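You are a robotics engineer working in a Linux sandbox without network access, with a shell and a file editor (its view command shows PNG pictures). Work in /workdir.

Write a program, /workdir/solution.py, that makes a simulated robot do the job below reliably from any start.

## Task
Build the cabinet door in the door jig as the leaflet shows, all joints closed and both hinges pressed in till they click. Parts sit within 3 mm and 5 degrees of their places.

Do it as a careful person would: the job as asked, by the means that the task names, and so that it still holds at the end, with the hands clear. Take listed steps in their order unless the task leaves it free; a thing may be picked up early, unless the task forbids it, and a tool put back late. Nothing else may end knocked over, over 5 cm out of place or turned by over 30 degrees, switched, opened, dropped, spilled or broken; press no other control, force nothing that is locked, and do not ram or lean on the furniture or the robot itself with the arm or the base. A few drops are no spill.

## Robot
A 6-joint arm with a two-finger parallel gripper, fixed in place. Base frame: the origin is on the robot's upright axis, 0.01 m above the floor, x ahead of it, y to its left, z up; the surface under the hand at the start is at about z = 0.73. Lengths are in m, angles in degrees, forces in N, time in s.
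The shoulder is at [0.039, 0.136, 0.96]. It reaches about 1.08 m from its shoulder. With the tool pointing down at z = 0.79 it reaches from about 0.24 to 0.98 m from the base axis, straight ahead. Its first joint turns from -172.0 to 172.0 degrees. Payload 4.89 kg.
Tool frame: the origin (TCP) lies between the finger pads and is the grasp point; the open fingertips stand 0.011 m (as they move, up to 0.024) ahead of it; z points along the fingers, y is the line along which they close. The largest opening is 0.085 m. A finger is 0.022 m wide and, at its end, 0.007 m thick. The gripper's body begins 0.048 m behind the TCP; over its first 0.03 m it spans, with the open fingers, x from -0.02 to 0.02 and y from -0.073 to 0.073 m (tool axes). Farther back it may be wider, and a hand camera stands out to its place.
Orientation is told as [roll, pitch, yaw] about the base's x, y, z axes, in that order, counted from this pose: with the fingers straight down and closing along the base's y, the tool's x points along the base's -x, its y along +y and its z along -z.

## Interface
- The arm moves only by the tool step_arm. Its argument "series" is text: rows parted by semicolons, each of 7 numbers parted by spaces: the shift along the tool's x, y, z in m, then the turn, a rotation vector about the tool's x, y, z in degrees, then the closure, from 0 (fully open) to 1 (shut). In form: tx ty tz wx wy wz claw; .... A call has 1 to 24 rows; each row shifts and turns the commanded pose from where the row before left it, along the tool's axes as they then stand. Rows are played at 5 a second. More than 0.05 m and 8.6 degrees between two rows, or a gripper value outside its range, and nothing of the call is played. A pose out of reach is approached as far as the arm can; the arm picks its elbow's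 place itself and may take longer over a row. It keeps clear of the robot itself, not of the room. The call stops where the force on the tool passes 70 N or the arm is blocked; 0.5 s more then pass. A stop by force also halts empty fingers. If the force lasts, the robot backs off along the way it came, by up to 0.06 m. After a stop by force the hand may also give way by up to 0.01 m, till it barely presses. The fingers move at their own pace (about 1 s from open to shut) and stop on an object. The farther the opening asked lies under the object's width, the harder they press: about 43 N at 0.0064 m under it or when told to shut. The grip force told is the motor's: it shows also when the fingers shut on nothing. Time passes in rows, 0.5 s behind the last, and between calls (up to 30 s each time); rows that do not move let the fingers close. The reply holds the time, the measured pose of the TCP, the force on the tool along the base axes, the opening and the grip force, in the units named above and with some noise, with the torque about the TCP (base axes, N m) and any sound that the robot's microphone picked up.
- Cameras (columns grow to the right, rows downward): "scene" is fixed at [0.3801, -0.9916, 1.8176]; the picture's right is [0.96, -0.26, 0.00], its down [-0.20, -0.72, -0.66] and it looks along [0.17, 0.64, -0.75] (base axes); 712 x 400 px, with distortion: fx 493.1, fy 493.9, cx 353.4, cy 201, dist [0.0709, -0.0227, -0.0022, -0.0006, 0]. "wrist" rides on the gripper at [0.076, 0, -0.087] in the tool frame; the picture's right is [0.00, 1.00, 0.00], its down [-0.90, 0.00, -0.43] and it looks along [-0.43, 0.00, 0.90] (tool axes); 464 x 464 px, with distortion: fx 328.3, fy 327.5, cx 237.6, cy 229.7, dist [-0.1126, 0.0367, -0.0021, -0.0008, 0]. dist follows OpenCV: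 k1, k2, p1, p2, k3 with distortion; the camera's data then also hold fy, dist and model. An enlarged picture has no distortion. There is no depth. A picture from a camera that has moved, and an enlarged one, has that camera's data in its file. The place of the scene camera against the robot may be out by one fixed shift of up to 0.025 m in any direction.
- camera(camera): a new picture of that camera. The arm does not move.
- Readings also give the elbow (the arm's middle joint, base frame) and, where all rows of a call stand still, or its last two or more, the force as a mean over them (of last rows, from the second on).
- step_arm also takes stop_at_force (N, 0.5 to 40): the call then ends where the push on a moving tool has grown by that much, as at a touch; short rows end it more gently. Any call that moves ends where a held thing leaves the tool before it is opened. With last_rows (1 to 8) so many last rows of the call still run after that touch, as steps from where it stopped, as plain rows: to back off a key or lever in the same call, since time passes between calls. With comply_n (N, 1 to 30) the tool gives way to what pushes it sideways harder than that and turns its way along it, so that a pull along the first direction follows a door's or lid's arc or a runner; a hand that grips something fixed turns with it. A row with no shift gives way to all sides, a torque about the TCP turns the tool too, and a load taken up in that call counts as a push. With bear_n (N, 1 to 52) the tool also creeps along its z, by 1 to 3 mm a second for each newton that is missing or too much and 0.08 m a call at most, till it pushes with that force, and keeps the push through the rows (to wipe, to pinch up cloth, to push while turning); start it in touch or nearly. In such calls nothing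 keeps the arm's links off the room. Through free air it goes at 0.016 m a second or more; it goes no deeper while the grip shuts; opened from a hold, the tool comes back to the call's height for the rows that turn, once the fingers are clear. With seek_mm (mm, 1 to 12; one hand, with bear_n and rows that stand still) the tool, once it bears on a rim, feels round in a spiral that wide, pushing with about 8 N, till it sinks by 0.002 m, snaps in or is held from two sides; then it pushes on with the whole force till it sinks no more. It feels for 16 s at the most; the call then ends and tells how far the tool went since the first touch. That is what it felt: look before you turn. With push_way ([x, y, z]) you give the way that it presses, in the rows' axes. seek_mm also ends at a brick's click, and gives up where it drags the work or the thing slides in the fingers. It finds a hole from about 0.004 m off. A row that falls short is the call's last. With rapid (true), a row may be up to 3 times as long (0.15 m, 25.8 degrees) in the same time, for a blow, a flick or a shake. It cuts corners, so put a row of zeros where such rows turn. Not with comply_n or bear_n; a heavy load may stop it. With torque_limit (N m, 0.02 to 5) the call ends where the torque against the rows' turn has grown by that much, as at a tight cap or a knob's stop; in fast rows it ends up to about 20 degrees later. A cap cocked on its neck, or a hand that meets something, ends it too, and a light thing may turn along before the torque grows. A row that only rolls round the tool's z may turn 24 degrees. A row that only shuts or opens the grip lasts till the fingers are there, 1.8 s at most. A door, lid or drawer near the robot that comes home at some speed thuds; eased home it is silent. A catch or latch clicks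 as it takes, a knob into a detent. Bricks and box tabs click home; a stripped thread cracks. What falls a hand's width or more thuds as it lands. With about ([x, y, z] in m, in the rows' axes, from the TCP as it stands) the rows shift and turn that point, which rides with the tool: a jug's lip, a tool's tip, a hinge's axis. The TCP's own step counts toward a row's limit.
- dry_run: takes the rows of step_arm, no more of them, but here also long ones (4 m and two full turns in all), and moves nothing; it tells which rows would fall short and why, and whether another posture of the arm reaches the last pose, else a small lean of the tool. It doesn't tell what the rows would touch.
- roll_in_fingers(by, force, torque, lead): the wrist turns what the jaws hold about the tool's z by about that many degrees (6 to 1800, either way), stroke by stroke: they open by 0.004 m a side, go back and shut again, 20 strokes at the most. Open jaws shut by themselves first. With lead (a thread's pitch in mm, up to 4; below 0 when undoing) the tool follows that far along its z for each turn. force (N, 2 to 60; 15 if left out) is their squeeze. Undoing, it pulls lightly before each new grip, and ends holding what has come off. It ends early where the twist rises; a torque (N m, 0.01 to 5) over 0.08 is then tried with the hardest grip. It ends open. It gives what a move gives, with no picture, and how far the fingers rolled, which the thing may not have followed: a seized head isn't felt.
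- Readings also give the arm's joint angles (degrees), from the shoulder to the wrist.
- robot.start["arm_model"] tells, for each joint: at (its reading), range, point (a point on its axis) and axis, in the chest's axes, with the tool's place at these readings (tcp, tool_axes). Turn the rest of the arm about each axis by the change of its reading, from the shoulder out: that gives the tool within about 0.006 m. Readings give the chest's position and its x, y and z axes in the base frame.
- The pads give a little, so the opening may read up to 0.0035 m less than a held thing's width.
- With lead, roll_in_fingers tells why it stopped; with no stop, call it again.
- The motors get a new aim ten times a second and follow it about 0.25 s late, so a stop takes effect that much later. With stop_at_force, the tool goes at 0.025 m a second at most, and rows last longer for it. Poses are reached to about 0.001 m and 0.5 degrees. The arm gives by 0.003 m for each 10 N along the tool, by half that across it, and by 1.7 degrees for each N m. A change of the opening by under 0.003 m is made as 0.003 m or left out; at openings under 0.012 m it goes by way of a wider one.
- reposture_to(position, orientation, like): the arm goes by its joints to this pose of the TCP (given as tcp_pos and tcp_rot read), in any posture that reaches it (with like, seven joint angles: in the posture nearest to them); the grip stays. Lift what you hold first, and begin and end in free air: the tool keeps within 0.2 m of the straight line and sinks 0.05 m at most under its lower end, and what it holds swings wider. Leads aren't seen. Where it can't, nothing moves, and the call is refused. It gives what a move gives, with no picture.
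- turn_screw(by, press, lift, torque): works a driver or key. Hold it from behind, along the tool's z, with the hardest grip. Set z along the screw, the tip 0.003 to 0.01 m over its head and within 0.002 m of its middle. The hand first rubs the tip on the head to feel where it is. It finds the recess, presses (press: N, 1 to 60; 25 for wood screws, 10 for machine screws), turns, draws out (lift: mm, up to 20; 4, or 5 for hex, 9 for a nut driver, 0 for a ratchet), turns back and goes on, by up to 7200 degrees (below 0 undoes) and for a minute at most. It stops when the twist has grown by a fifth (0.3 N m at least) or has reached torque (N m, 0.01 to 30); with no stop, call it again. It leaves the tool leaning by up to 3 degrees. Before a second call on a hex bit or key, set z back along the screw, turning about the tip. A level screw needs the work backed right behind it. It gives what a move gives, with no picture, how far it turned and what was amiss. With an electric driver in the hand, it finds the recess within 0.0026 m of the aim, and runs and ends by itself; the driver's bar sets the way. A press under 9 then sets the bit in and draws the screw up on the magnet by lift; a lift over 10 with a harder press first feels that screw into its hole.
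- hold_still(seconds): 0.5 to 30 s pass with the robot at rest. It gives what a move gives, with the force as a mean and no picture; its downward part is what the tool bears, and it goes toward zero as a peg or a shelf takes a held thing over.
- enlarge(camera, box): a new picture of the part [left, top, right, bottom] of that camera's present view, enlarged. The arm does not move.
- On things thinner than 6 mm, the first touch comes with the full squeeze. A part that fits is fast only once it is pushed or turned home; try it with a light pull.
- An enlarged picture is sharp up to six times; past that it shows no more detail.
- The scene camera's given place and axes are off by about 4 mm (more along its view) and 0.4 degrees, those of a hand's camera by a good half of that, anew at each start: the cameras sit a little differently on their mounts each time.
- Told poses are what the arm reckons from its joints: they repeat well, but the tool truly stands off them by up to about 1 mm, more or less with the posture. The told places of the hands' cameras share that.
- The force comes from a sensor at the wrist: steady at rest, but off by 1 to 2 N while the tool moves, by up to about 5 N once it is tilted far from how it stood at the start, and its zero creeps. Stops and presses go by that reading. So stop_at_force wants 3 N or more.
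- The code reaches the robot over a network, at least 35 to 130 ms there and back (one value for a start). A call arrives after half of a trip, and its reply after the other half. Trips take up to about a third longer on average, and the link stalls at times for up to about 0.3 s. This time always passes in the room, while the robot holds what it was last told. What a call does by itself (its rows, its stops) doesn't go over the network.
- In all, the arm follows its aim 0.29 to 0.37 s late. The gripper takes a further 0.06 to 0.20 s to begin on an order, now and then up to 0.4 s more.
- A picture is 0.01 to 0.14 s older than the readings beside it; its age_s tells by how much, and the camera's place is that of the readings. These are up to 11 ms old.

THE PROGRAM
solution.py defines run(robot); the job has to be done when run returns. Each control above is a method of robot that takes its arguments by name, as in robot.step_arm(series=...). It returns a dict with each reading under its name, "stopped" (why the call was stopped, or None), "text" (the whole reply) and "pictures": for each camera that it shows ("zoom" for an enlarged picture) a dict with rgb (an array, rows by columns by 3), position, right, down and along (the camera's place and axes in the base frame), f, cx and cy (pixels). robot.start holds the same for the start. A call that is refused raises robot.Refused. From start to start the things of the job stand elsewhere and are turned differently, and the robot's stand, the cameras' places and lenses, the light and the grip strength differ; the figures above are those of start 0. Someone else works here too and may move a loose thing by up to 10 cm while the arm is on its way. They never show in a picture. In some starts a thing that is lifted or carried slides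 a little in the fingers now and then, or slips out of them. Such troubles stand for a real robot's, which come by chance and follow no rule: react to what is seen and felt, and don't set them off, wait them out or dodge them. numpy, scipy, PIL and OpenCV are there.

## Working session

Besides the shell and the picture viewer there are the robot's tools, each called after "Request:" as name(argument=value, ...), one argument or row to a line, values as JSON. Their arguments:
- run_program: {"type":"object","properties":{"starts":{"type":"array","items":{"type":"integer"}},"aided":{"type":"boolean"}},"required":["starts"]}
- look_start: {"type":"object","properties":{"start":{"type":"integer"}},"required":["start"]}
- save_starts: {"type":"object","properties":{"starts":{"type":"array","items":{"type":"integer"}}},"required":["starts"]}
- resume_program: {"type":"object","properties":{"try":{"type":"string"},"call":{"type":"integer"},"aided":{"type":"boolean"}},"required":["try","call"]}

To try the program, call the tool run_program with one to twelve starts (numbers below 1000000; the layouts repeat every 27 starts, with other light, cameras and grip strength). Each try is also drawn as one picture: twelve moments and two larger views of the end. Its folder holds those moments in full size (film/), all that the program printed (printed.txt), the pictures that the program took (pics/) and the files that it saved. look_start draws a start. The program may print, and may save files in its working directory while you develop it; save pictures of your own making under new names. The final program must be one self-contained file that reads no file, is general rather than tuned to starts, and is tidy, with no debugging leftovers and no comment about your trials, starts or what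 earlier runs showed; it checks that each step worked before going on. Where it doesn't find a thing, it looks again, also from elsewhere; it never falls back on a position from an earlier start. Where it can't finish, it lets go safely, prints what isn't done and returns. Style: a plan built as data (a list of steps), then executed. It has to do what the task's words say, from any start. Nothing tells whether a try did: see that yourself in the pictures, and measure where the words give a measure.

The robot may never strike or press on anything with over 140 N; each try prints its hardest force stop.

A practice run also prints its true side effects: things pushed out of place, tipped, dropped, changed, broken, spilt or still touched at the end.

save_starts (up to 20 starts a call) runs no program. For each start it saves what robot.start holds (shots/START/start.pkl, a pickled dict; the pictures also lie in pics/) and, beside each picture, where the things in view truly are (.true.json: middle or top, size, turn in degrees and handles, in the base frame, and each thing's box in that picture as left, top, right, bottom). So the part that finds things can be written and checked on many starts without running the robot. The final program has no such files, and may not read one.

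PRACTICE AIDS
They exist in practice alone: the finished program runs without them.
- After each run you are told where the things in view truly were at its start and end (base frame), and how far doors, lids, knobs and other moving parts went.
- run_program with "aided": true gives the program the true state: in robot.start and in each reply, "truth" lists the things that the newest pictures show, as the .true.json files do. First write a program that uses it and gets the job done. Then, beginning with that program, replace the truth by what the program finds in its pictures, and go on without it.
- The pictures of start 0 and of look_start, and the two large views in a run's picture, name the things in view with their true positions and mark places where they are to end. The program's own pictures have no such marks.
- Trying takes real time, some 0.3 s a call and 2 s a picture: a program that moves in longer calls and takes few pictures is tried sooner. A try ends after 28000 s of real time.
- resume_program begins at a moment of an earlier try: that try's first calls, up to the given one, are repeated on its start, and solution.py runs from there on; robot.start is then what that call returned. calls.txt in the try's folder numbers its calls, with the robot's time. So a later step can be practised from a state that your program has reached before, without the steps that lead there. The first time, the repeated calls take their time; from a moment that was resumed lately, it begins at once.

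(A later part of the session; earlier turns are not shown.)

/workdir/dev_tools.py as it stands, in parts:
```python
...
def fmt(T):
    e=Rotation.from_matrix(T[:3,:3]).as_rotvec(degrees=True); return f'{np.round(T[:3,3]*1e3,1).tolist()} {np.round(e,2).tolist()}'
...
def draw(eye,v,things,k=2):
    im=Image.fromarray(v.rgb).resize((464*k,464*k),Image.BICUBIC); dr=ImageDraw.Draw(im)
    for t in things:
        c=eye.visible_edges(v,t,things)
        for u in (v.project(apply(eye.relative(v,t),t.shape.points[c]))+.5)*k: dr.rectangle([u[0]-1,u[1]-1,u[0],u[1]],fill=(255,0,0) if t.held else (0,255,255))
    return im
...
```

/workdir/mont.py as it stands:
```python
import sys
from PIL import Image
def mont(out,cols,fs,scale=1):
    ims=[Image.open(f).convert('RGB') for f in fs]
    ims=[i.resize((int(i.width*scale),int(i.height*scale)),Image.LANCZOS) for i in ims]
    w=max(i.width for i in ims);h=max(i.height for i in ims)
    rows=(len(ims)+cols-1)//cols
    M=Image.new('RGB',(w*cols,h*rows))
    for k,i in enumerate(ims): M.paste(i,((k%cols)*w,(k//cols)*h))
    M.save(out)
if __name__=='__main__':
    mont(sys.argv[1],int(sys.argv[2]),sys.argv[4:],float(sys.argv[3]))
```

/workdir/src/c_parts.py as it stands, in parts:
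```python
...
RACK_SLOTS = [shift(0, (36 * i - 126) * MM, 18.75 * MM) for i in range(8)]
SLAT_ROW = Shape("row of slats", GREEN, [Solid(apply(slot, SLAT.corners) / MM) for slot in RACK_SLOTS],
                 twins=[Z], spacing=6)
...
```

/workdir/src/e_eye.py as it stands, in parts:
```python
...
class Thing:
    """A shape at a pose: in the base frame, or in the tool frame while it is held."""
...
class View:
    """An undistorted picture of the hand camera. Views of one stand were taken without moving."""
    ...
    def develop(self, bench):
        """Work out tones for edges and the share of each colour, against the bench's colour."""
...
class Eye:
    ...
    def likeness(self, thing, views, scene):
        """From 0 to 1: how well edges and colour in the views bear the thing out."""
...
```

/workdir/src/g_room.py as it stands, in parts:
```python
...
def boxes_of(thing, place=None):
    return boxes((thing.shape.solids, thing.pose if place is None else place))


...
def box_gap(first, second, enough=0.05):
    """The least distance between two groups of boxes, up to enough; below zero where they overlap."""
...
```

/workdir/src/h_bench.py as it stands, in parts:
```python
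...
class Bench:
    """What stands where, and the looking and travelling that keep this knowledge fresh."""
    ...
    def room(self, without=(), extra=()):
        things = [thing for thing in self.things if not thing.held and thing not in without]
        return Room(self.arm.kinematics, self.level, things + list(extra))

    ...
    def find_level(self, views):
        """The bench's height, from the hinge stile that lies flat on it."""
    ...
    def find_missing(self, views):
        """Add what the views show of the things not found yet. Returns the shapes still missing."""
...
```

```bash
cd /workdir && cat src/g_room.py src/h_bench.py dev_tools.py dev_survey.py t/f2.py
```

```text
# ---------------------------------------------------------------- keeping clear

Boxes = namedtuple("Boxes", "middles axes halves")


def boxes(*placed):
    """The boxes round the solids of each (solids, pose)."""
    rows = [(apply(T, solid.middle), T[:3, :3], solid.half) for solids, T in placed for solid in solids]
    return Boxes(*map(np.array, zip(*rows)))


def carried(group, T):
    return Boxes(apply(T, group.middles), T[:3, :3] @ group.axes, group.halves)


def boxes_of(thing, place=None):
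    return boxes((thing.shape.solids, thing.pose if place is None else place))


@functools.lru_cache(maxsize=None)
def hand_boxes(gap_mm):
    return boxes((hand_solids(gap_mm), np.eye(4)))


def ball_gaps(middles, radii, group):
    """The distance from each ball to each box."""
    local = np.einsum("abi,bij->abj", middles[:, None] - group.middles, group.axes)
    return np.linalg.norm(np.maximum(np.abs(local) - group.halves, 0), axis=2) - radii[:, None]


def box_gap(first, second, enough=0.05):
    """The least distance between two groups of boxes, up to enough; below zero where they overlap."""
    i, j = np.nonzero(ball_gaps(first.middles, np.linalg.norm(first.halves, axis=1), second) < enough)
    if not len(i):
        return enough
    A, B = first.axes[i].transpose(0, 2, 1), second.axes[j].transpose(0, 2, 1)
    axes = unit(np.concatenate([A, B, np.cross(A[:, :, None], B[:, None]).reshape(-1, 9, 3) + 1e-9], axis=1))
    gaps = np.abs(axes @ (first.middles[i] - second.middles[j])[..., None])
    gaps -= np.abs(axes @ first.axes[i]) @ first.halves[i, :, None] + np.abs(axes @ second.axes[j]) @ second.halves[j, :, None]
    return min(enough, gaps.max(1).min())


class Room:
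    """Tells how far the robot, with what it holds, keeps from the bench and the things on it."""

    def __init__(self, kinematics, level, things):
        self.kinematics = kinematics
        self.things = boxes(*[(thing.shape.solids, thing.pose) for thing in things]) if things else None
        top = Boxes(np.array([[1.3, 0, level - 0.5]]), np.eye(3)[None], np.array([[1, 2, 0.5]]))
        self.all = Boxes(*map(np.concatenate, zip(top, self.things))) if things else top

    def clearance(self, tool, gap, load=None):
        """Below zero where the pose is out of reach or touches. The load is boxes in the tool frame."""
        q = self.kinematics.angles(tool)
        if q is None:
            return -1.0
        middles, radii = self.kinematics.balls(q)
        hand = carried(hand_boxes(round(gap / MM)), tool)
        gaps = [ball_gaps(middles, radii, self.all).min() - 5 * MM, box_gap(hand, self.all),
                ball_gaps(middles[:10], radii[:10], hand).min()]
        if load is not None:
            load = carried(load, tool)
            gaps += [box_gap(load, self.all), ball_gaps(middles, radii, load).min()]
        return min(gaps)

    def passes(self, poses, gap, load, margin):
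        return all(self.clearance(T, gap, load) >= margin for T in poses)

    def swing(self, A, B):
        """Poses from A to B with all joints turning evenly, or None."""
        start, end = self.kinematics.angles(A, slack=5), self.kinematics.angles(B)
        if start is None or end is None:
            return None
        fine = [self.kinematics.tool(q) for q in np.linspace(start, end, int(np.abs(end - start).max()) + 2)[1:-1]]
        poses = [A]
        for T, following in zip(fine, fine[1:] + [B]):
            distance, angle = apart(poses[-1], following)
            if distance > 0.042 or angle > 7:
                poses.append(T)
        return poses[1:] + [B]

    def route(self, start, goal, gap, load):
        """Poses of a free way from start to goal, or None."""
        margin = np.clip(min(self.clearance(T, gap, load) for T in (start, goal)) - 2 * MM, 1 * MM, 0.025)

        def raised(T):
            inward = -unit(T[:3, 3] * [1, 1, 0])
            ways = [[T] + line(T, moved(T, up * Z + back * inward), 0.04)
                    for up, back in ((0.07, 0), (0.15, 0), (0.05, 0.1), (0.15, 0.12), (0.25, 0), (0.25, 0.08),
                                     (0.33, 0.05), (0.3, 0.2), (0.1, 0.22))]
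            least = min(margin, self.clearance(T, gap, load))
            return [[T]] + [way for way in ways if self.passes(way[1:], gap, load, max(least, -0.01))]

        def stops(A, B):
            yield []
            dice = np.random.default_rng(0)
            ends = self.kinematics.angles(A, slack=5), self.kinematics.angles(B)
            for _ in range(8 if all(q is not None for q in ends) else 0):
                yield [self.kinematics.tool(np.mean(ends, 0) + dice.normal([0, -20, 10, 0, 0, 0], [20, 12, 15, 25, 10, 40]))]

        pairs = sorted(itertools.product(raised(start), raised(goal)), key=lambda pair: len(pair[0]) + len(pair[1]))
        searches = [(out, home, stops(out[-1], home[-1])) for out, home in pairs]
        for _ in range(9):
            for out, home, choices in searches:
                corners = [out[-1], *next(choices, []), home[-1]]
                legs = [self.swing(a, b) for a, b in zip(corners, corners[1:])]
                if all(leg and self.passes(leg[::3] + leg[1::3] + leg[2::3], gap, load, margin) for leg in legs):
                    way = out + [T for leg in legs for T in leg] + home[-2::-1]
                    halves = [between(a, b, share) for a, b in zip(way, way[1:]) for share in (0.33, 0.67)]
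                    if self.passes(halves[2:], gap, load, margin / 2):
                        return way[1:]
        return None


# ---------------------------------------------------------------- the bench

COARSE = (8, 7, 6, 5, 4, 3, 2.5, 2, 1.5)
FINE = (3, 2.5, 2, 1.5, 1, 0.8, 0.6, 0.5)
BENCH_AREA = (0.33, -0.9), (1.25, 0.72)
SWEEP = [((0.5, y, 1.18), 0, 12) for y in (0.36, 0.1, -0.16, -0.42)] + [((0.66, y, 1.14), 0, 4) for y in (-0.4, -0.15, 0.1, 0.33)]
WIDER_SWEEP = [((0.62, 0.42, 1.12), 35, -8), ((0.74, 0.18, 1.13), 10, -6), ((0.74, -0.2, 1.13), -10, -6),
               ((0.62, -0.45, 1.12), -35, -8), ((0.45, -0.55, 1.15), -70, 0)]


def believable(shape):
    """The likeness from which a thing counts as seen."""
    return {HINGE: 0.42, JIG: 0.3, LEAFLET: 0.15, SLAT_BLOCK: 0.15, SLAT: 0.42}.get(shape, 0.5)


class Bench:
    """What stands where, and the looking and travelling that keep this knowledge fresh."""

    def __init__(self, robot):
        self.robot, self.arm, self.eye = robot, Arm(robot), Eye()
        self.things, self.level = [], 0.8
        self.tint = self.jig = self.area = None
        self.stands = itertools.count()

    def all(self, *shapes):
        return [thing for thing in self.things if thing.shape in shapes]

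    def loose(self, *shapes):
        return [thing for thing in self.all(*shapes) if thing.seat is None]

    @property
    def held(self):
        return next((thing for thing in self.things if thing.held), None)

    def room(self, without=(), extra=()):
        things = [thing for thing in self.things if not thing.held and thing not in without]
        return Room(self.arm.kinematics, self.level, things + list(extra))

    def travel(self, goal):
        load = boxes_of(self.held) if self.held else None
        way = self.room().route(self.arm.aim, goal, self.arm.gap, load)
        if way is None:
            raise Setback("there is no free way for the arm")
        if load is not None:
            before = ([self.arm.aim] + way)[-2]
            way = [between(self.arm.aim, way[0], 0.35), *way[:-1], between(before, goal, 0.65), goal]
        if not self.arm.play(way, rest=2):
            raise Setback(f"the arm was stopped on its way ({self.arm.reading['stopped']})")

    # ---- pictures

    def snap(self, *subjects, whole=True):
        """Views from where the arm stands: the whole picture, and one enlarged on each set of points."""
        frames = [[0, 0, 464, 464]] if whole else []
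        lens = self.robot.start["pictures"]["wrist"]
        for points in subjects:
            local = apply(inv(self.arm.at @ CAMERA @ self.eye.mount), points)
            flat = np.clip(local[:, :2] / np.maximum(local[:, 2:], 0.02), -0.8, 0.8)
            square = (flat ** 2).sum(1, keepdims=True)
            pixels = lens["f"] * flat * (1 + lens["dist"][0] * square + lens["dist"][1] * square ** 2) + (lens["cx"], lens["cy"])
            half = np.clip(np.ptp(pixels, axis=0).max() / 2 + 14, 40, 232)
            middle = np.clip((pixels.min(0) + pixels.max(0)) / 2, half, 464 - half)
            if half < 190 or not frames:
                frames.append([int(v) for v in (*(middle - half), *(middle + half))])
        stand = next(self.stands)
        views = [View(self.robot.enlarge(camera="wrist", box=frame)["pictures"]["zoom"], self.arm.gap, stand) for frame in frames]
        for view in views if self.tint is not None else ():
            view.develop(self.tint)
        return views

    def sweep(self, stands):
        self.arm.opening = OPEN
        views = []
        for place, yaw, pitch in stands:
            tool = moved(tool_down(yaw, pitch), place) @ shift(*-CAMERA[:3, 3])
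            if self.room().clearance(tool, OPEN) > 0.01:
                self.travel(tool)
                views += self.snap()
        return views

    def stands_for(self, thing, count, distance, sides=()):
        """Tool poses that show the thing from well apart, if possible also from the given sides."""
        room, options = self.room(), []
        marks = apply(thing.pose, thing.shape.skin[::len(thing.shape.skin) // 30 + 1])
        others = [(inv(other.pose), other) for other in self.things
                  if other is not thing and np.linalg.norm(other.middle - thing.middle) < other.shape.radius + distance]
        for yaw, pitch in itertools.product(range(-150, 151, 30), (22, 5, -15)):
            for reach in (distance, distance + 0.08, distance + 0.16):
                camera = tool_down(yaw, pitch) @ CAMERA
                ray = unit(camera[:3, 2] - 0.2 * camera[:3, 1])
                eye = thing.middle - reach * ray
                tool = pose(camera[:3, :3], eye) @ inv(CAMERA)
                if room.clearance(tool, OPEN) > 0.02:
                    hidden = np.zeros(len(marks), bool)
                    for back, other in others:
                        for solid in other.shape.solids:
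                            hidden |= hidden_by(solid.planes, apply(back, eye), apply(back, marks))
                    options.append((tool, ray, 2 * hidden.mean() + 2 * (reach - distance), self.arm.kinematics.angles(tool)))
                    break
        chosen, rays, q = [], [], self.arm.angles
        for side in [*sides, *[np.zeros(3)] * count][:min(count, len(options))]:
            def cost(option):
                parted = min([np.linalg.norm(option[1] - ray) for ray in rays], default=0)
                return option[2] + 2 * option[1] @ side - 2 * min(parted, 0.75) + np.abs(option[3] - q).max() / 250
            tool, ray, _, q = options.pop(min(range(len(options)), key=lambda i: cost(options[i])))
            chosen.append(tool)
            rays.append(ray)
        return chosen

    def look_at(self, thing, count=2, distance=0.25, sides=(), enlarged=True):
        stands, views = self.stands_for(thing, count, distance, sides), []
        while stands:
            turns = [np.abs(self.arm.kinematics.angles(tool) - self.arm.angles).max() for tool in stands]
            self.travel(stands.pop(int(np.argmin(turns))))
            if self.arm.gap < OPEN - 2 * MM:
                self.arm.set_opening(OPEN)
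            views += self.snap(*[apply(thing.pose, thing.shape.corners)] * enlarged)
        return views

    # ---- finding

    def fitted(self, shape, place, views, reaches=COARSE, instead=None):
        """A thing fitted from this pose and its likeness, which is nil where no thing could lie so."""
        thing, scene = Thing(shape, place), [other for other in self.things if other is not instead]
        views = [view for view in views if view.shows(view.project(apply(self.eye.relative(view, thing), shape.skin))).any()]
        self.eye.fit([thing], views, scene, reaches)
        sunk = -box_gap(boxes_of(thing), self.room(without=[instead, *self.all(LEAFLET)]).all)
        possible = -6 * MM < sunk < (12 if shape in (HINGE, LEAFLET) else 4) * MM
        return thing, self.eye.likeness(thing, views, scene) * possible

    def likeliest(self, evidence, views, shapes, count=8, **search):
        """The thing of these shapes that the views bear out best, or None."""
        tried = [self.fitted(shape, T, views) for shape in shapes for T in evidence.guesses(shape, count, **search)]
        thing, likeness = max(tried, key=lambda pair: pair[1], default=(None, 0))
        return thing if thing and likeness > believable(thing.shape) else None

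    def evidence(self, views, low=BENCH_AREA[0], high=BENCH_AREA[1]):
        evidence = Evidence(self.eye, views, low, high, self.level)
        for thing in self.things:
            if thing.seat is None or thing.shape is PLAIN_STILE:
                evidence.erase(thing)
        return evidence

    def find_level(self, views):
        """The bench's height, from the hinge stile that lies flat on it."""
        postures = [shift(z=lift) @ resting_poses(HINGE_STILE)[0] for lift in np.arange(0, 0.07, Evidence.LAYER)]
        tried = [Thing(HINGE_STILE, T) for T in Evidence(self.eye, views, *BENCH_AREA, 0.705, 17).guesses(HINGE_STILE, 8, postures)]
        for stile in tried:
            self.eye.fit([stile], views, [], COARSE)
        if not tried:
            raise Setback("the bench was not found")
        self.level = max(tried, key=lambda stile: self.eye.likeness(stile, views, [])).middle[2] - 9.5 * MM

    def find_missing(self, views):
        """Add what the views show of the things not found yet. Returns the shapes still missing."""
        def missing():
            return [shape for shape, count in KIT.items() if len(self.all(shape)) < count]

        evidence = self.evidence(views)
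        upright = {"count": 4}
        searches = [([shape], dict(upright, postures=resting_poses(shape)[:1]))
                    for shape in (HINGE_STILE, PLAIN_STILE, RAIL_BLOCK, SLAT_ROW)]
        searches += [([LEAFLET], dict(upright, yaws=(-135, -45)))] + [([END_RAIL, CENTER_RAIL], {})] * 3
        searches += [([JIG], upright)] + [([HINGE], {"count": 14})] * 2
        for shapes, search in searches:
            wanted = [shape for shape in shapes if (SLAT_BLOCK if shape is SLAT_ROW else shape) in missing()]
            thing = self.likeliest(evidence, views, wanted, **search)
            if thing and thing.shape is SLAT_ROW:
                self.things += [Thing(SLAT_BLOCK, thing.pose)] + [Thing(SLAT, thing.pose @ slot) for slot in RACK_SLOTS]
            elif thing:
                self.things.append(thing)
                evidence.erase(thing)
        return missing()

    def orient_jig(self, views):
        """Turn the jig's frame so that its label, which marks the hinge side, lies toward -Y."""
        strip = np.array([(x, y, 0) for x in range(-62, 63, 4) for y in (-40, -28)]) * MM

        def whiteness(T):
            shares = [np.zeros(5)]
            for view in views:
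                pixels = view.project(apply(inv(self.eye.camera(view)) @ T, strip))
                shares.append(sample(view.colours, pixels[None])[0, view.shows(pixels), GREY])
            return np.concatenate(shares).mean()

        self.jig.pose = max((self.jig.pose, self.jig.pose @ turn(Z, 180)), key=whiteness)

    def calibrate(self, views):
        """Learn the camera's seat and the bench's height from the large things, seen from all round."""
        large = self.all(JIG, PLAIN_STILE, HINGE_STILE, RAIL_BLOCK)
        self.eye.fit(large, views, self.things, COARSE + FINE[3:], learn_mount=True)
        feet = [2 * thing.middle[2] - np.sort(apply(thing.pose, thing.shape.corners)[:, 2])[-4:].mean()
                for thing in large if thing is not self.jig]
        self.level = float(np.median(feet))
        self.jig.pose = shift(*self.jig.pose[:2, 3], self.level + 12 * MM) @ turn(Z, heading(self.jig.pose[:3, 0]))
        self.eye.fit([self.jig], views, self.things, FINE, {self.jig: spread((2, 2, 0.05), (0.01, 0.01, 1))})
        for thing in self.all(END_RAIL, CENTER_RAIL, HINGE):
            self.eye.fit([thing], views, self.things, COARSE[3:])
        slats = self.all(SLAT)
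        self.eye.fit(slats, views, self.things, COARSE[3:], {slat: spread((4, 2, 2), 0.3) for slat in slats})

    def survey(self):
        """Find the jig and every part."""
        self.things, self.level = [], 0.8
        views = self.sweep(SWEEP)
        self.tint = np.median(np.vstack([view.rgb[view.clear][::7] for view in views[4:]]), axis=0)
        for view in views:
            view.develop(self.tint)
        self.find_level(views)
        if self.find_missing(views):
            views += self.sweep(WIDER_SWEEP)
            missing = [shape.name for shape in self.find_missing(views) if shape not in (LEAFLET, RAIL_BLOCK)]
            if missing:
                raise Setback("not found: " + ", ".join(missing))
        self.jig, = self.all(JIG)
        along = self.jig.pose[:3, 0]
        ends = [apply(self.jig.pose, block((end * 70, end * 220), (-110, 45), (0, 30)).corners) for end in (1, -1)]
        for tool in sorted(self.stands_for(self.jig, 5, 0.34, (along, -along, X)), key=lambda T: self.arm.kinematics.angles(T)[5]):
            self.travel(tool)
            views += self.snap(*ends)
        self.orient_jig(views)
        self.calibrate(views)
        corners = np.vstack([apply(thing.pose, thing.shape.corners) for thing in self.things])
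        self.area = ConvexHull(corners[corners[:, 2] < self.level + 0.02, :2]).equations


# ---- development only
import pickle, time, traceback
from PIL import Image, ImageDraw
_T0=time.time(); _LOG=open('log.txt','w',buffering=1); _TRUTH={}; _VIEWS=[]; _N=[0]
def log(*a): print(f'[{_N[0]} {time.time()-_T0:.0f}s]',*a,file=_LOG)
def fmt(T):
    e=Rotation.from_matrix(T[:3,:3]).as_rotvec(degrees=True); return f'{np.round(T[:3,3]*1e3,1).tolist()} {np.round(e,2).tolist()}'
class Spy:
    def __init__(s,r): s._r=r; s.start=r.start; s.Refused=r.Refused
    def __getattr__(s,n):
        f=getattr(s._r,n)
        def g(**k):
            _N[0]+=1; r=f(**k)
            for t in r.get('truth') or []: _TRUTH[(t['name'],tuple(np.round(t['centre'],2)))]=t
            extra=[l for l in r['text'].split('\n') if not l.startswith(('time','tcp_','ft_','wrist_t','finger_gap','grip_f','joint','elbow','chest','mean','force')) and 'times; it has' not in l]
            if extra: log('   !',' | '.join(e[:110] for e in extra),r.get('ft_force'),r.get('finger_gap'))
            return r
        return g
def draw(eye,v,things,k=2):
    im=Image.fromarray(v.rgb).resize((464*k,464*k),Image.BICUBIC); dr=ImageDraw.Draw(im)
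    for t in things:
        c=eye.visible_edges(v,t,things)
        for u in (v.project(apply(eye.relative(v,t),t.shape.points[c]))+.5)*k: dr.rectangle([u[0]-1,u[1]-1,u[0],u[1]],fill=(255,0,0) if t.held else (0,255,255))
    return im
def versus(b):
    for t in b.things:
        n={'slat':'door slat','leaflet':'door leaflet'}.get(t.shape.name,t.shape.name)
        c=[x for x in _TRUTH.values() if x['name']==n]
        if c:
            x=min(c,key=lambda x:np.linalg.norm(t.middle-x['centre'])); log('  vs',n,((t.middle-x['centre'])*1e3).round(1),x['tilt'])
_snap=Bench.snap
def snap(s,*a,**k):
    vs=_snap(s,*a,**k)
    for i,v in enumerate(vs): v.call=_N[0]-len(vs)+1+i; _VIEWS.append(dict(call=v.call,rgb=v.rgb,f=v.f,centre=v.centre,told=v.told,stand=v.stand,gap=s.arm.gap))
    return vs
Bench.snap=snap
def state(b): return dict(things=[(t.shape.name,t.pose,t.held,t.seat) for t in b.things],level=b.level,tint=b.tint,area=b.area,mount=b.eye.mount,aim=b.arm.aim,opening=b.arm.opening,lens={k:v for k,v in b.robot.start['pictures']['wrist'].items() if k!='rgb'},model=b.robot.start['arm_model'])
def run(robot):
    b=Bench(Spy(robot))
    try: b.survey(); versus(b); log(fmt(b.eye.mount),b.level,fmt(b.jig.pose))
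    except Exception: log(traceback.format_exc()); print('ERR')
    pickle.dump(dict(views=_VIEWS,start=robot.start,truth=_TRUTH,state=state(b)),open('survey.pkl','wb'))
import pickle,glob,sys,time,os
for f in sorted(glob.glob('src/[a-h]*.py')): exec(open(f).read())
exec(open('dev_tools.py').read()); _LOG=sys.stdout
class R: pass
for s in map(int,sys.argv[1:]):
    d=pickle.load(open(f'runs/008_start{s}/survey.pkl','rb')); r=R(); r.start=d['start']
    V=[View(v['pic'],v['gap'],i) for i,v in enumerate(d['views'])]
    b=Bench(r); b.tint=np.median(np.vstack([v.rgb[v.clear][::7] for v in V[4:8]]),0)
    for v in V: v.develop(b.tint)
    _TRUTH={(t['name'],tuple(t['centre'])):t for v in d['views'] for t in v['truth']}
    b.find_level(V[:8]); l0=b.level; m=b.find_missing(V[:8])
    b.jig,=b.all(JIG); b.orient_jig(V); b.calibrate(V)
    log(s,round(l0,4),round(b.level,4),[x.name for x in m],fmt(b.eye.mount),fmt(b.jig.pose))
    o=[]
    for t in b.things:
        n={'slat':'door slat','leaflet':'door leaflet'}.get(t.shape.name,t.shape.name); c=[x for x in _TRUTH.values() if x['name']==n]
        e=min([np.linalg.norm(t.middle-x['centre']) for x in c],default=0); o.append(f'{t.shape.name[:6]} {b.eye.likeness(t,V[:8],b.things):.2f}/{e*1e3:.1f}')
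    print('   ',', '.join(o))
```

View /workdir/start0/pics/000_scene.png

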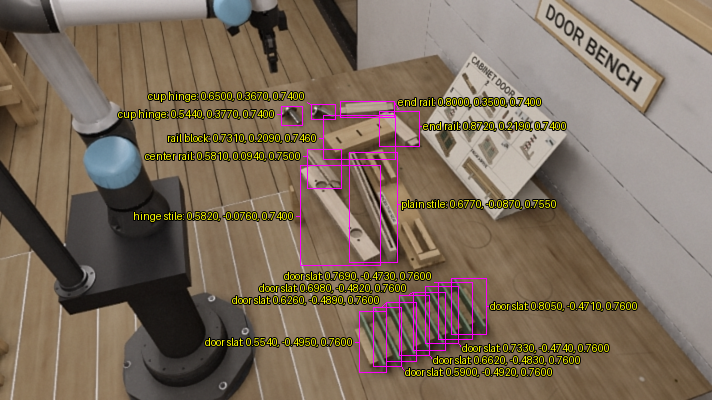

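```bash
cd /workdir && cat > build.sh <<'EOF'
#!/bin/bash
# usage: build.sh            -> final program
#        build.sh dev_x.py   -> sources + dev tools + that run file
cd /workdir
if [ -z "$1" ]; then cat src/*.py > solution.py; else cat src/*.py dev_tools.py "$@" > solution.py; fi
python3 -c "import ast;ast.parse(open('solution.py').read())" && wc -l solution.py
EOF
chmod +x build.sh && ./build.sh dev_survey.py && cat shots/0/pics/*scene*.true.json | head -60
```

```text
1182 solution.py
{"time_s": 0.0, "things": [{"name": "plain stile", "centre": [0.677, -0.087, 0.755], "size": [0.39, 0.019, 0.05], "yaw": -90.0, "tilt": 0, "foot_top_z": [0.73, 0.78], "box": [349, 152, 397, 262]}, {"name": "end rail", "centre": [0.8, 0.35, 0.74], "size": [0.05, 0.019, 0.188], "yaw": 81.0, "tilt": 90, "foot_top_z": [0.73, 0.749], "box": [340, 101, 394, 117]}, {"name": "end rail", "centre": [0.872, 0.219, 0.74], "size": [0.05, 0.019, 0.188], "yaw": 16.0, "tilt": 90, "foot_top_z": [0.73, 0.749], "box": [379, 111, 419, 146]}, {"name": "center rail", "centre": [0.581, 0.094, 0.75], "size": [0.04, 0.019, 0.188], "yaw": -166.0, "tilt": 90, "foot_top_z": [0.73, 0.77], "box": [307, 149, 341, 188]}, {"name": "door slat", "centre": [0.554, -0.495, 0.76], "size": [0.139, 0.006, 0.04], "yaw": -84.0, "tilt": 0, "foot_top_z": [0.74, 0.78], "box": [359, 311, 386, 372]}, {"name": "door slat", "centre": [0.59, -0.492, 0.76], "size": [0.139, 0.006, 0.04], "yaw": -84.0, "tilt": 0, "foot_top_z": [0.74, 0.78], "box": [373, 307, 401, 366]}, {"name": "door slat", "centre": [0.626, -0.489, 0.76], "size": [0.139, 0.006, 0.04], "yaw": -84.0, "tilt": 0, "foot_top_z": [0.74, 0.78], "box": [386, 302, 416, 361]}, {"name": "door slat", "centre": [0.662, -0.483, 0.76], "size": [0.139, 0.006, 0.04], "yaw": -84.0, "tilt":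 0, "foot_top_z": [0.74, 0.78], "box": [399, 295, 429, 355]}, {"name": "door slat", "centre": [0.698, -0.482, 0.76], "size": [0.139, 0.006, 0.04], "yaw": -84.0, "tilt": 0, "foot_top_z": [0.74, 0.78], "box": [413, 292, 445, 350]}, {"name": "door slat", "centre": [0.733, -0.474, 0.76], "size": [0.139, 0.006, 0.04], "yaw": -84.0, "tilt": 0, "foot_top_z": [0.74, 0.78], "box": [425, 286, 458, 343]}, {"name": "door slat", "centre": [0.769, -0.473, 0.76], "size": [0.139, 0.006, 0.04], "yaw": -84.0, "tilt": 0, "foot_top_z": [0.74, 0.78], "box": [438, 282, 472, 339]}, {"name": "door slat", "centre": [0.805, -0.471, 0.76], "size": [0.139, 0.006, 0.04], "yaw": -84.0, "tilt": 0, "foot_top_z": [0.74, 0.78], "box": [451, 278, 486, 334]}, {"name": "hinge stile", "centre": [0.582, -0.076, 0.74], "size": [0.39, 0.05, 0.019], "yaw": -76.0, "tilt": 0, "foot_top_z": [0.73, 0.749], "box": [300, 165, 380, 265]}, {"name": "cup hinge", "centre": [0.544, 0.377, 0.74], "size": [0.062, 0.036, 0.075], "yaw": 21.0, "tilt": 106, "foot_top_z": [0.712, 0.769], "box": [281, 106, 302, 125]}, {"name": "cup hinge", "centre": [0.65, 0.367, 0.74], "size": [0.062, 0.036, 0.075], "yaw": 50.0, "tilt": 106, "foot_top_z": [0.712, 0.769], "box": [311, 104, 335, 119]}, {"name": "rail block", "centre": [0.731, 0.209, 0.746], "size": [0.09, 0.22, 0.032], "yaw": -78.0, "tilt": 0, "foot_top_z": [0.73, 0.762], "box": [323, 115, 395, 159]}]}
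```

Request:
run_program(
  starts=[0],
  aided=true,
)

```text
start 0: the program ran to its end; ended at 55 s after 26 calls; force stops 0; side effects: none; picture: runs/009_start0/film.png
truly, at the start (base frame, m): plain stile middle [0.677, -0.087, 0.755], turned -90.0 degrees; end rail middle [0.8, 0.35, 0.74], turned 81.0 degrees; end rail middle [0.872, 0.219, 0.74], turned 16.0 degrees; center rail middle [0.581, 0.094, 0.75], turned -166.0 degrees; door slat middle [0.554, -0.495, 0.76], turned -84.0 degrees; door slat middle [0.59, -0.492, 0.76], turned -84.0 degrees; door slat middle [0.626, -0.489, 0.76], turned -84.0 degrees; door slat middle [0.662, -0.483, 0.76], turned -84.0 degrees; door slat middle [0.698, -0.482, 0.76], turned -84.0 degrees; door slat middle [0.733, -0.474, 0.76], turned -84.0 degrees; door slat middle [0.769, -0.473, 0.76], turned -84.0 degrees; door slat middle [0.805, -0.471, 0.76], turned -84.0 degrees; hinge stile middle [0.582, -0.076, 0.74], turned -76.0 degrees; cup hinge middle [0.544, 0.377, 0.74], turned 21.0 degrees; cup hinge middle [0.65, 0.367, 0.74], turned 50.0 degrees; rail block middle [0.731, 0.209, 0.746], turned -78.0 degrees
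truly, at the end (base frame, m): plain stile middle [0.677, -0.087, 0.755], turned -90.0 degrees; end rail middle [0.8, 0.35, 0.74], turned 81.0 degrees; end rail middle [0.872, 0.219, 0.74], turned 16.0 degrees; center rail middle [0.581, 0.094, 0.75], turned -166.0 degrees; door slat middle [0.554, -0.495, 0.76], turned -84.0 degrees; door slat middle [0.59, -0.492, 0.76], turned -84.0 degrees; door slat middle [0.626, -0.489, 0.76], turned -84.0 degrees; door slat middle [0.662, -0.483, 0.76], turned -84.0 degrees; door slat middle [0.698, -0.482, 0.76], turned -84.0 degrees; door slat middle [0.733, -0.474, 0.76], turned -84.0 degrees; door slat middle [0.769, -0.473, 0.76], turned -84.0 degrees; door slat middle [0.805, -0.471, 0.76], turned -84.0 degrees; hinge stile middle [0.582, -0.076, 0.74], turned -76.0 degrees; cup hinge middle [0.544, 0.377, 0.74], turned 21.0 degrees; cup hinge middle [0.65, 0.367, 0.74], turned 50.0 degrees; slat block middle [0.68, -0.482, 0.741], turned -84.0 degrees
ERR
```

```bash
cd /workdir && cat runs/009_start0/log.txt | tail -30; ls runs/009_start0/pics | head -40
```

```text
[26 62s] Traceback (most recent call last):
  File "solution.py", line 1180, in run
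    try: b.survey(); versus(b); log(fmt(b.eye.mount),b.level,fmt(b.jig.pose))
         ~~~~~~~~^^
  File "solution.py", line 1128, in survey
    raise Setback("not found: " + ", ".join(missing))
<run_path>.Setback: not found: center rail

000_scene.json
000_scene.png
000_wrist.json
000_wrist.png
002_zoom.json
002_zoom.png
004_zoom.json
004_zoom.png
007_zoom.json
007_zoom.png
010_zoom.json
010_zoom.png
012_zoom.json
012_zoom.png
015_zoom.json
015_zoom.png
017_zoom.json
017_zoom.png
020_zoom.json
020_zoom.png
023_zoom.json
023_zoom.png
025_zoom.json
025_zoom.png
028_zoom.json
028_zoom.png
030_zoom.json
030_zoom.png
033_zoom.json
033_zoom.png
```

```bash
cd /workdir && wc -l src/*.py && python3 mont.py t/a.png 5 0.8 runs/009_start0/pics/0*_zoom.png
```

```text
   97 src/a_math.py
  122 src/b_shapes.py
  110 src/c_parts.py
  171 src/d_arm.py
  201 src/e_eye.py
   99 src/f_find.py
  114 src/g_room.py
  226 src/h_bench.py
 1140 total
```

View /workdir/t/a.png

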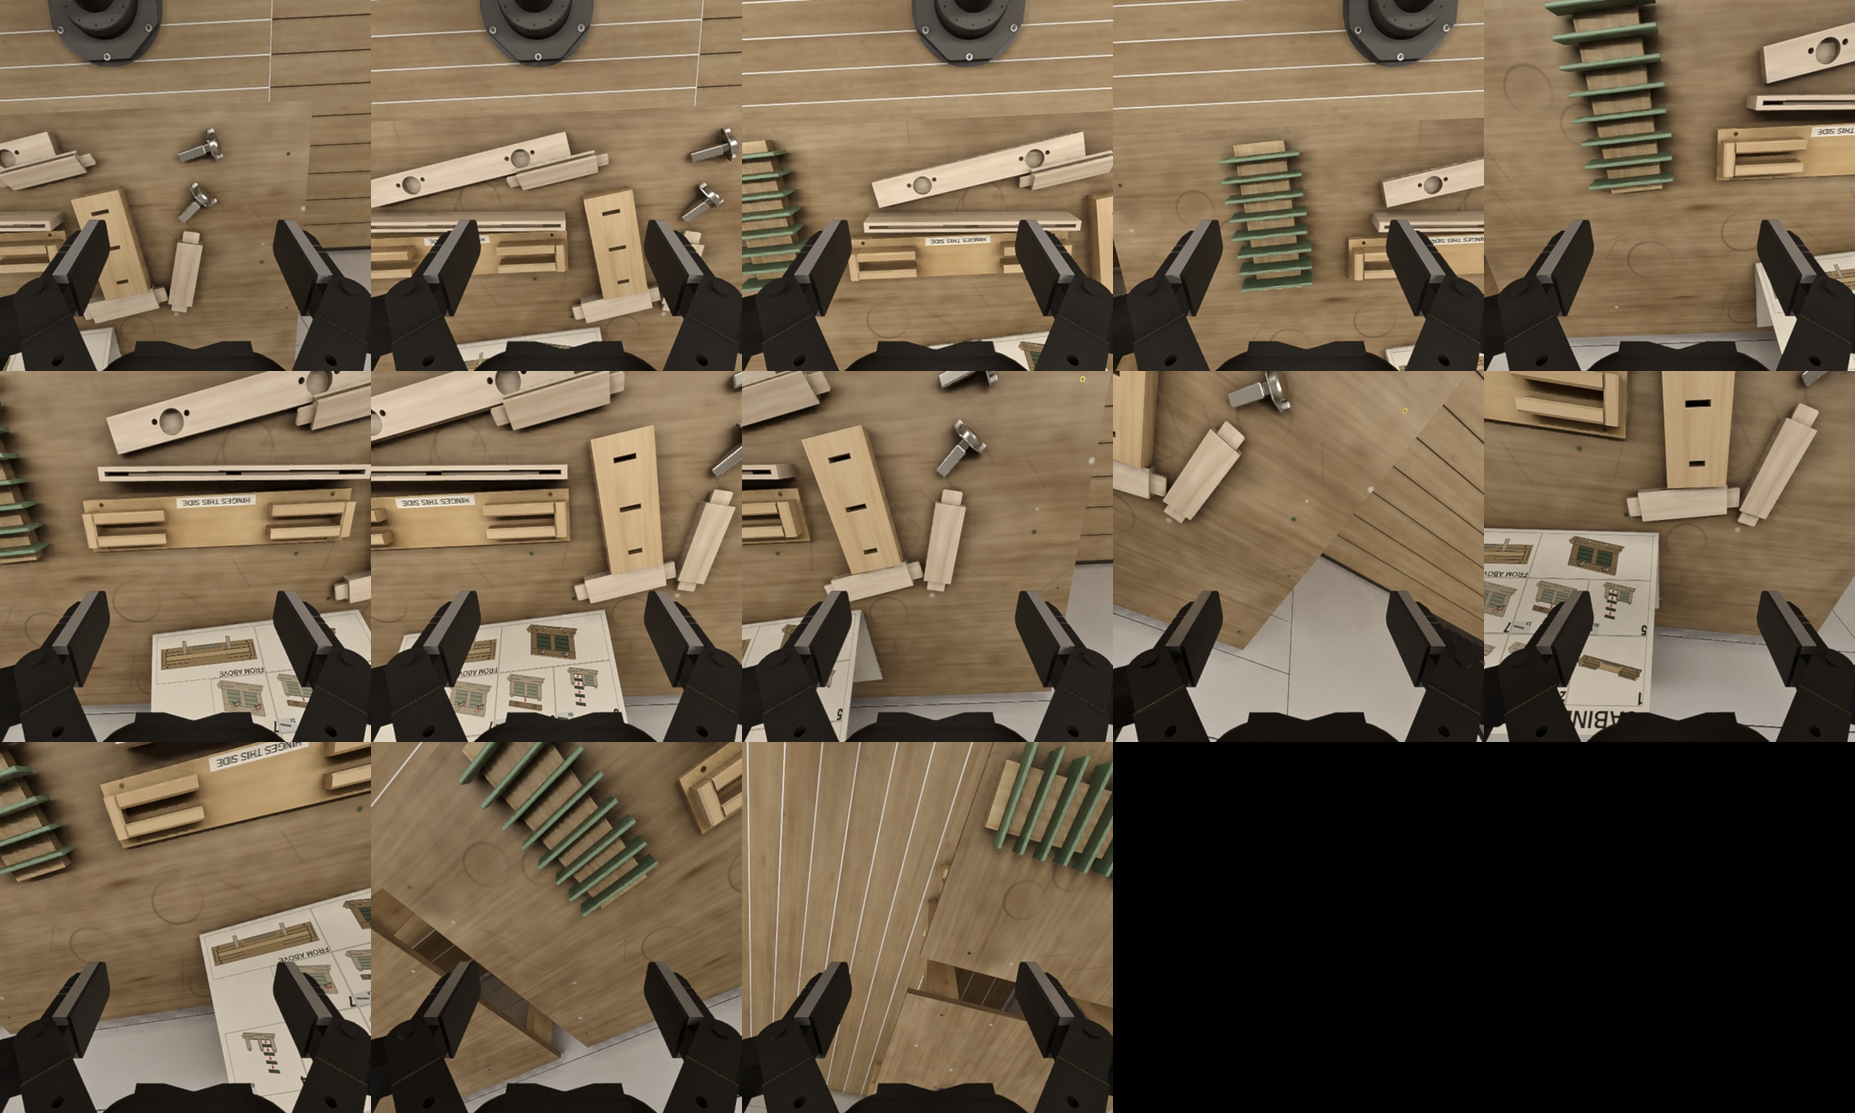

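```bash
cd /workdir && cat > t/lib.py <<'EOF'
import pickle,glob,sys,time,os
os.chdir('/workdir')
exec(compile(''.join(open(f).read() for f in sorted(glob.glob('src/*.py'))),'solution.py','exec'))
exec(open('dev_tools.py').read().replace("open('log.txt','w',buffering=1)","sys.stdout"))
np.set_printoptions(precision=3,suppress=True,linewidth=170)
class R: pass
def mkview(v,tint=None):
    if 'pic' in v: w=View(v['pic'],v['gap'],id(v))
    else:
        T=v['told']; w=View(dict(rgb=v['rgb'],f=v['f'],cx=v['centre'][0]+.5,cy=v['centre'][1]+.5,right=T[:3,0],down=T[:3,1],along=T[:3,2],position=T[:3,3]),v['gap'],v['stand']); w.call=v['call']
    if tint is not None: w.develop(tint)
    return w
def load(path):
    d=pickle.load(open(path,'rb')); r=R(); r.start=d['start']
    V=[mkview(v) for v in d['views']]
    b=Bench(r); b.tint=np.median(np.vstack([v.rgb[v.clear][::7] for v in V[4:8]]),0)
    for v in V: v.develop(b.tint)
    _TRUTH.clear()
    _TRUTH.update(d['truth'] if 'truth' in d else {(t['name'],tuple(t['centre'])):t for v in d['views'] for t in v['truth']})
    return b,V,d
def err(t):
    n={'slat':'door slat','leaflet':'door leaflet','row of slats':'slat block'}.get(t.shape.name,t.shape.name); c=[x for x in _TRUTH.values() if x['name']==n]
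    return min([np.linalg.norm(t.middle-x['centre']) for x in c],default=0)*1e3
def sheet(ims,cols,out='t/a.png'):
    w,h=ims[0].size; S=Image.new('RGB',(w*cols,h*((len(ims)+cols-1)//cols)))
    for i,m in enumerate(ims): S.paste(m,(i%cols*w,i//cols*h))
    S.save(out)
EOF
cat > t/f3.py <<'EOF'
exec(open('/workdir/t/lib.py').read())
b,V,d=load(sys.argv[1])
_f=Bench.fitted
def fitted(s,shape,place,views,**k):
    t,l=_f(s,shape,place,views,**k)
    g=Thing(shape,place)
    sunk=-box_gap(boxes_of(t), s.room(without=s.all(LEAFLET)).all)
    if shape.name in sys.argv[2:]: print('  ',shape.name,'guess err %.1f fit err %.1f like %.2f raw %.2f sunk %.1f'%(err(g),err(t),l,s.eye.likeness(t,views,s.things),sunk*1e3),fmt(t.pose))
    return t,l
Bench.fitted=fitted
b.find_level(V[:8]); print(b.level); m=b.find_missing(V[:8]); print([x.name for x in m])
print(', '.join(f'{t.shape.name[:6]} {b.eye.likeness(t,V[:8],b.things):.2f}/{err(t):.1f}' for t in b.things))
sheet([draw(b.eye,v,b.things) for v in (V[1],V[3],V[5],V[6])],2)
EOF
python3 t/f3.py runs/009_start0/survey.pkl "center rail" "row of slats" "hinge stile"
```

```text
0.7314749026142874
   hinge stile guess err 3.5 fit err 5.8 like 0.76 raw 0.76 sunk 2.7 [582.4, -70.3, 741.2] [-73.97, 58.7, -58.83]
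   hinge stile guess err 3.9 fit err 2.3 like 0.67 raw 0.67 sunk 3.4 [582.9, -73.9, 739.7] [-62.54, -80.68, 78.41]
   hinge stile guess err 5.8 fit err 5.0 like 0.68 raw 0.68 sunk 2.4 [584.2, -80.4, 740.1] [-74.69, 58.85, -58.82]
   hinge stile guess err 4.5 fit err 3.3 like 0.54 raw 0.54 sunk 1.3 [583.1, -77.5, 742.7] [-61.69, -80.23, 78.6]
   row of slats guess err 20.3 fit err 18.1 like 0.71 raw 0.71 sunk -5.6 [681.8, -481.7, 740.3] [-0.88, -0.42, 96.17]
   row of slats guess err 21.9 fit err 18.6 like 0.63 raw 0.63 sunk -4.8 [682.0, -479.3, 740.6] [0.3, -1.41, -83.08]
   row of slats guess err 20.3 fit err 22.3 like 0.00 raw 0.37 sunk -6.6 [680.6, -480.0, 744.5] [2.6, 1.16, -79.26]
   row of slats guess err 23.6 fit err 19.2 like 0.53 raw 0.53 sunk -0.1 [681.6, -475.1, 739.9] [-0.43, -3.49, -83.92]
   center rail guess err 9.6 fit err 4.4 like 0.00 raw 0.59 sunk 7.1 [582.5, 95.2, 746.0] [31.53, -122.11, 127.0]
   center rail guess err 4.1 fit err 4.7 like 0.00 raw 0.60 sunk 7.2 [582.4, 95.2, 745.7] [31.57, -122.13, 126.97]
   center rail guess err 5.2 fit err 4.7 like 0.00 raw 0.61 sunk 7.2 [582.4, 95.2, 745.7] [-91.17, 1.25, 22.78]
   center rail guess err 3.6 fit err 2.6 like 0.00 raw 0.68 sunk 7.8 [582.0, 95.4, 748.0] [-91.05, 5.11, 26.51]
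   center rail guess err 318.0 fit err 324.7 like 0.00 raw 0.72 sunk 10.9 [879.4, 221.7, 741.1] [18.27, 105.05, -98.82]
   center rail guess err 321.7 fit err 319.8 like 0.00 raw 0.66 sunk 10.9 [874.7, 220.3, 744.4] [11.94, 105.76, -112.33]
   center rail guess err 323.0 fit err 320.1 like 0.00 raw 0.70 sunk 7.1 [875.1, 220.2, 744.9] [1.19, 110.01, -117.69]
   center rail guess err 26.6 fit err 24.1 like 0.00 raw 0.25 sunk 8.3 [581.9, 112.0, 766.0] [-66.08, -1.18, 16.94]
   center rail guess err 9.6 fit err 4.4 like 0.00 raw 0.59 sunk 7.1 [582.5, 95.2, 746.0] [31.53, -122.11, 127.0]
   center rail guess err 4.1 fit err 4.7 like 0.00 raw 0.60 sunk 7.2 [582.4, 95.2, 745.7] [31.57, -122.13, 126.97]
   center rail guess err 5.2 fit err 4.7 like 0.00 raw 0.61 sunk 7.2 [582.4, 95.2, 745.7] [-91.17, 1.25, 22.78]
   center rail guess err 3.6 fit err 2.6 like 0.00 raw 0.68 sunk 7.8 [582.0, 95.4, 748.0] [-91.05, 5.11, 26.51]
   center rail guess err 318.0 fit err 324.7 like 0.00 raw 0.72 sunk 10.9 [879.4, 221.7, 741.1] [18.27, 105.05, -98.82]
   center rail guess err 321.7 fit err 319.8 like 0.00 raw 0.66 sunk 10.9 [874.7, 220.3, 744.4] [11.94, 105.76, -112.33]
   center rail guess err 323.0 fit err 320.1 like 0.00 raw 0.70 sunk 7.1 [875.1, 220.2, 744.9] [1.19, 110.01, -117.69]
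   center rail guess err 26.6 fit err 24.1 like 0.00 raw 0.25 sunk 8.3 [581.9, 112.0, 766.0] [-66.08, -1.18, 16.94]
   center rail guess err 9.6 fit err 4.4 like 0.00 raw 0.59 sunk 7.1 [582.5, 95.2, 746.0] [31.53, -122.11, 127.0]
   center rail guess err 4.1 fit err 4.7 like 0.00 raw 0.60 sunk 7.2 [582.4, 95.2, 745.7] [31.57, -122.13, 126.97]
   center rail guess err 5.2 fit err 4.7 like 0.00 raw 0.61 sunk 7.2 [582.4, 95.2, 745.7] [-91.17, 1.25, 22.78]
   center rail guess err 3.6 fit err 2.6 like 0.00 raw 0.68 sunk 7.8 [582.0, 95.4, 748.0] [-91.05, 5.11, 26.51]
   center rail guess err 26.6 fit err 24.1 like 0.00 raw 0.25 sunk 8.3 [581.9, 112.0, 766.0] [-66.08, -1.18, 16.94]
   center rail guess err 28.3 fit err 26.9 like 0.35 raw 0.35 sunk 2.5 [581.1, 114.3, 767.7] [-67.77, -9.34, 19.65]
   center rail guess err 26.1 fit err 22.2 like 0.00 raw 0.44 sunk 10.6 [588.3, 77.9, 763.4] [-10.22, 90.48, -141.59]
   center rail guess err 29.1 fit err 22.5 like 0.38 raw 0.38 sunk 3.9 [582.1, 111.8, 763.7] [-21.94, 129.95, -116.63]
['center rail']
hinge  0.76/5.8, plain  0.99/3.0, rail b 0.91/2.6, slat b 0.27/2.0, slat 0.88/3.5, slat 0.87/2.3, slat 0.58/2.9, slat 0.89/2.8, slat 0.75/2.1, slat 0.83/3.0, slat 0.81/3.1, slat 0.66/3.6, leafle 0.93/17.2, end ra 0.96/2.3, end ra 0.94/4.1, door j 0.55/0.0, cup hi 0.83/5.3, cup hi 0.82/3.9
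```

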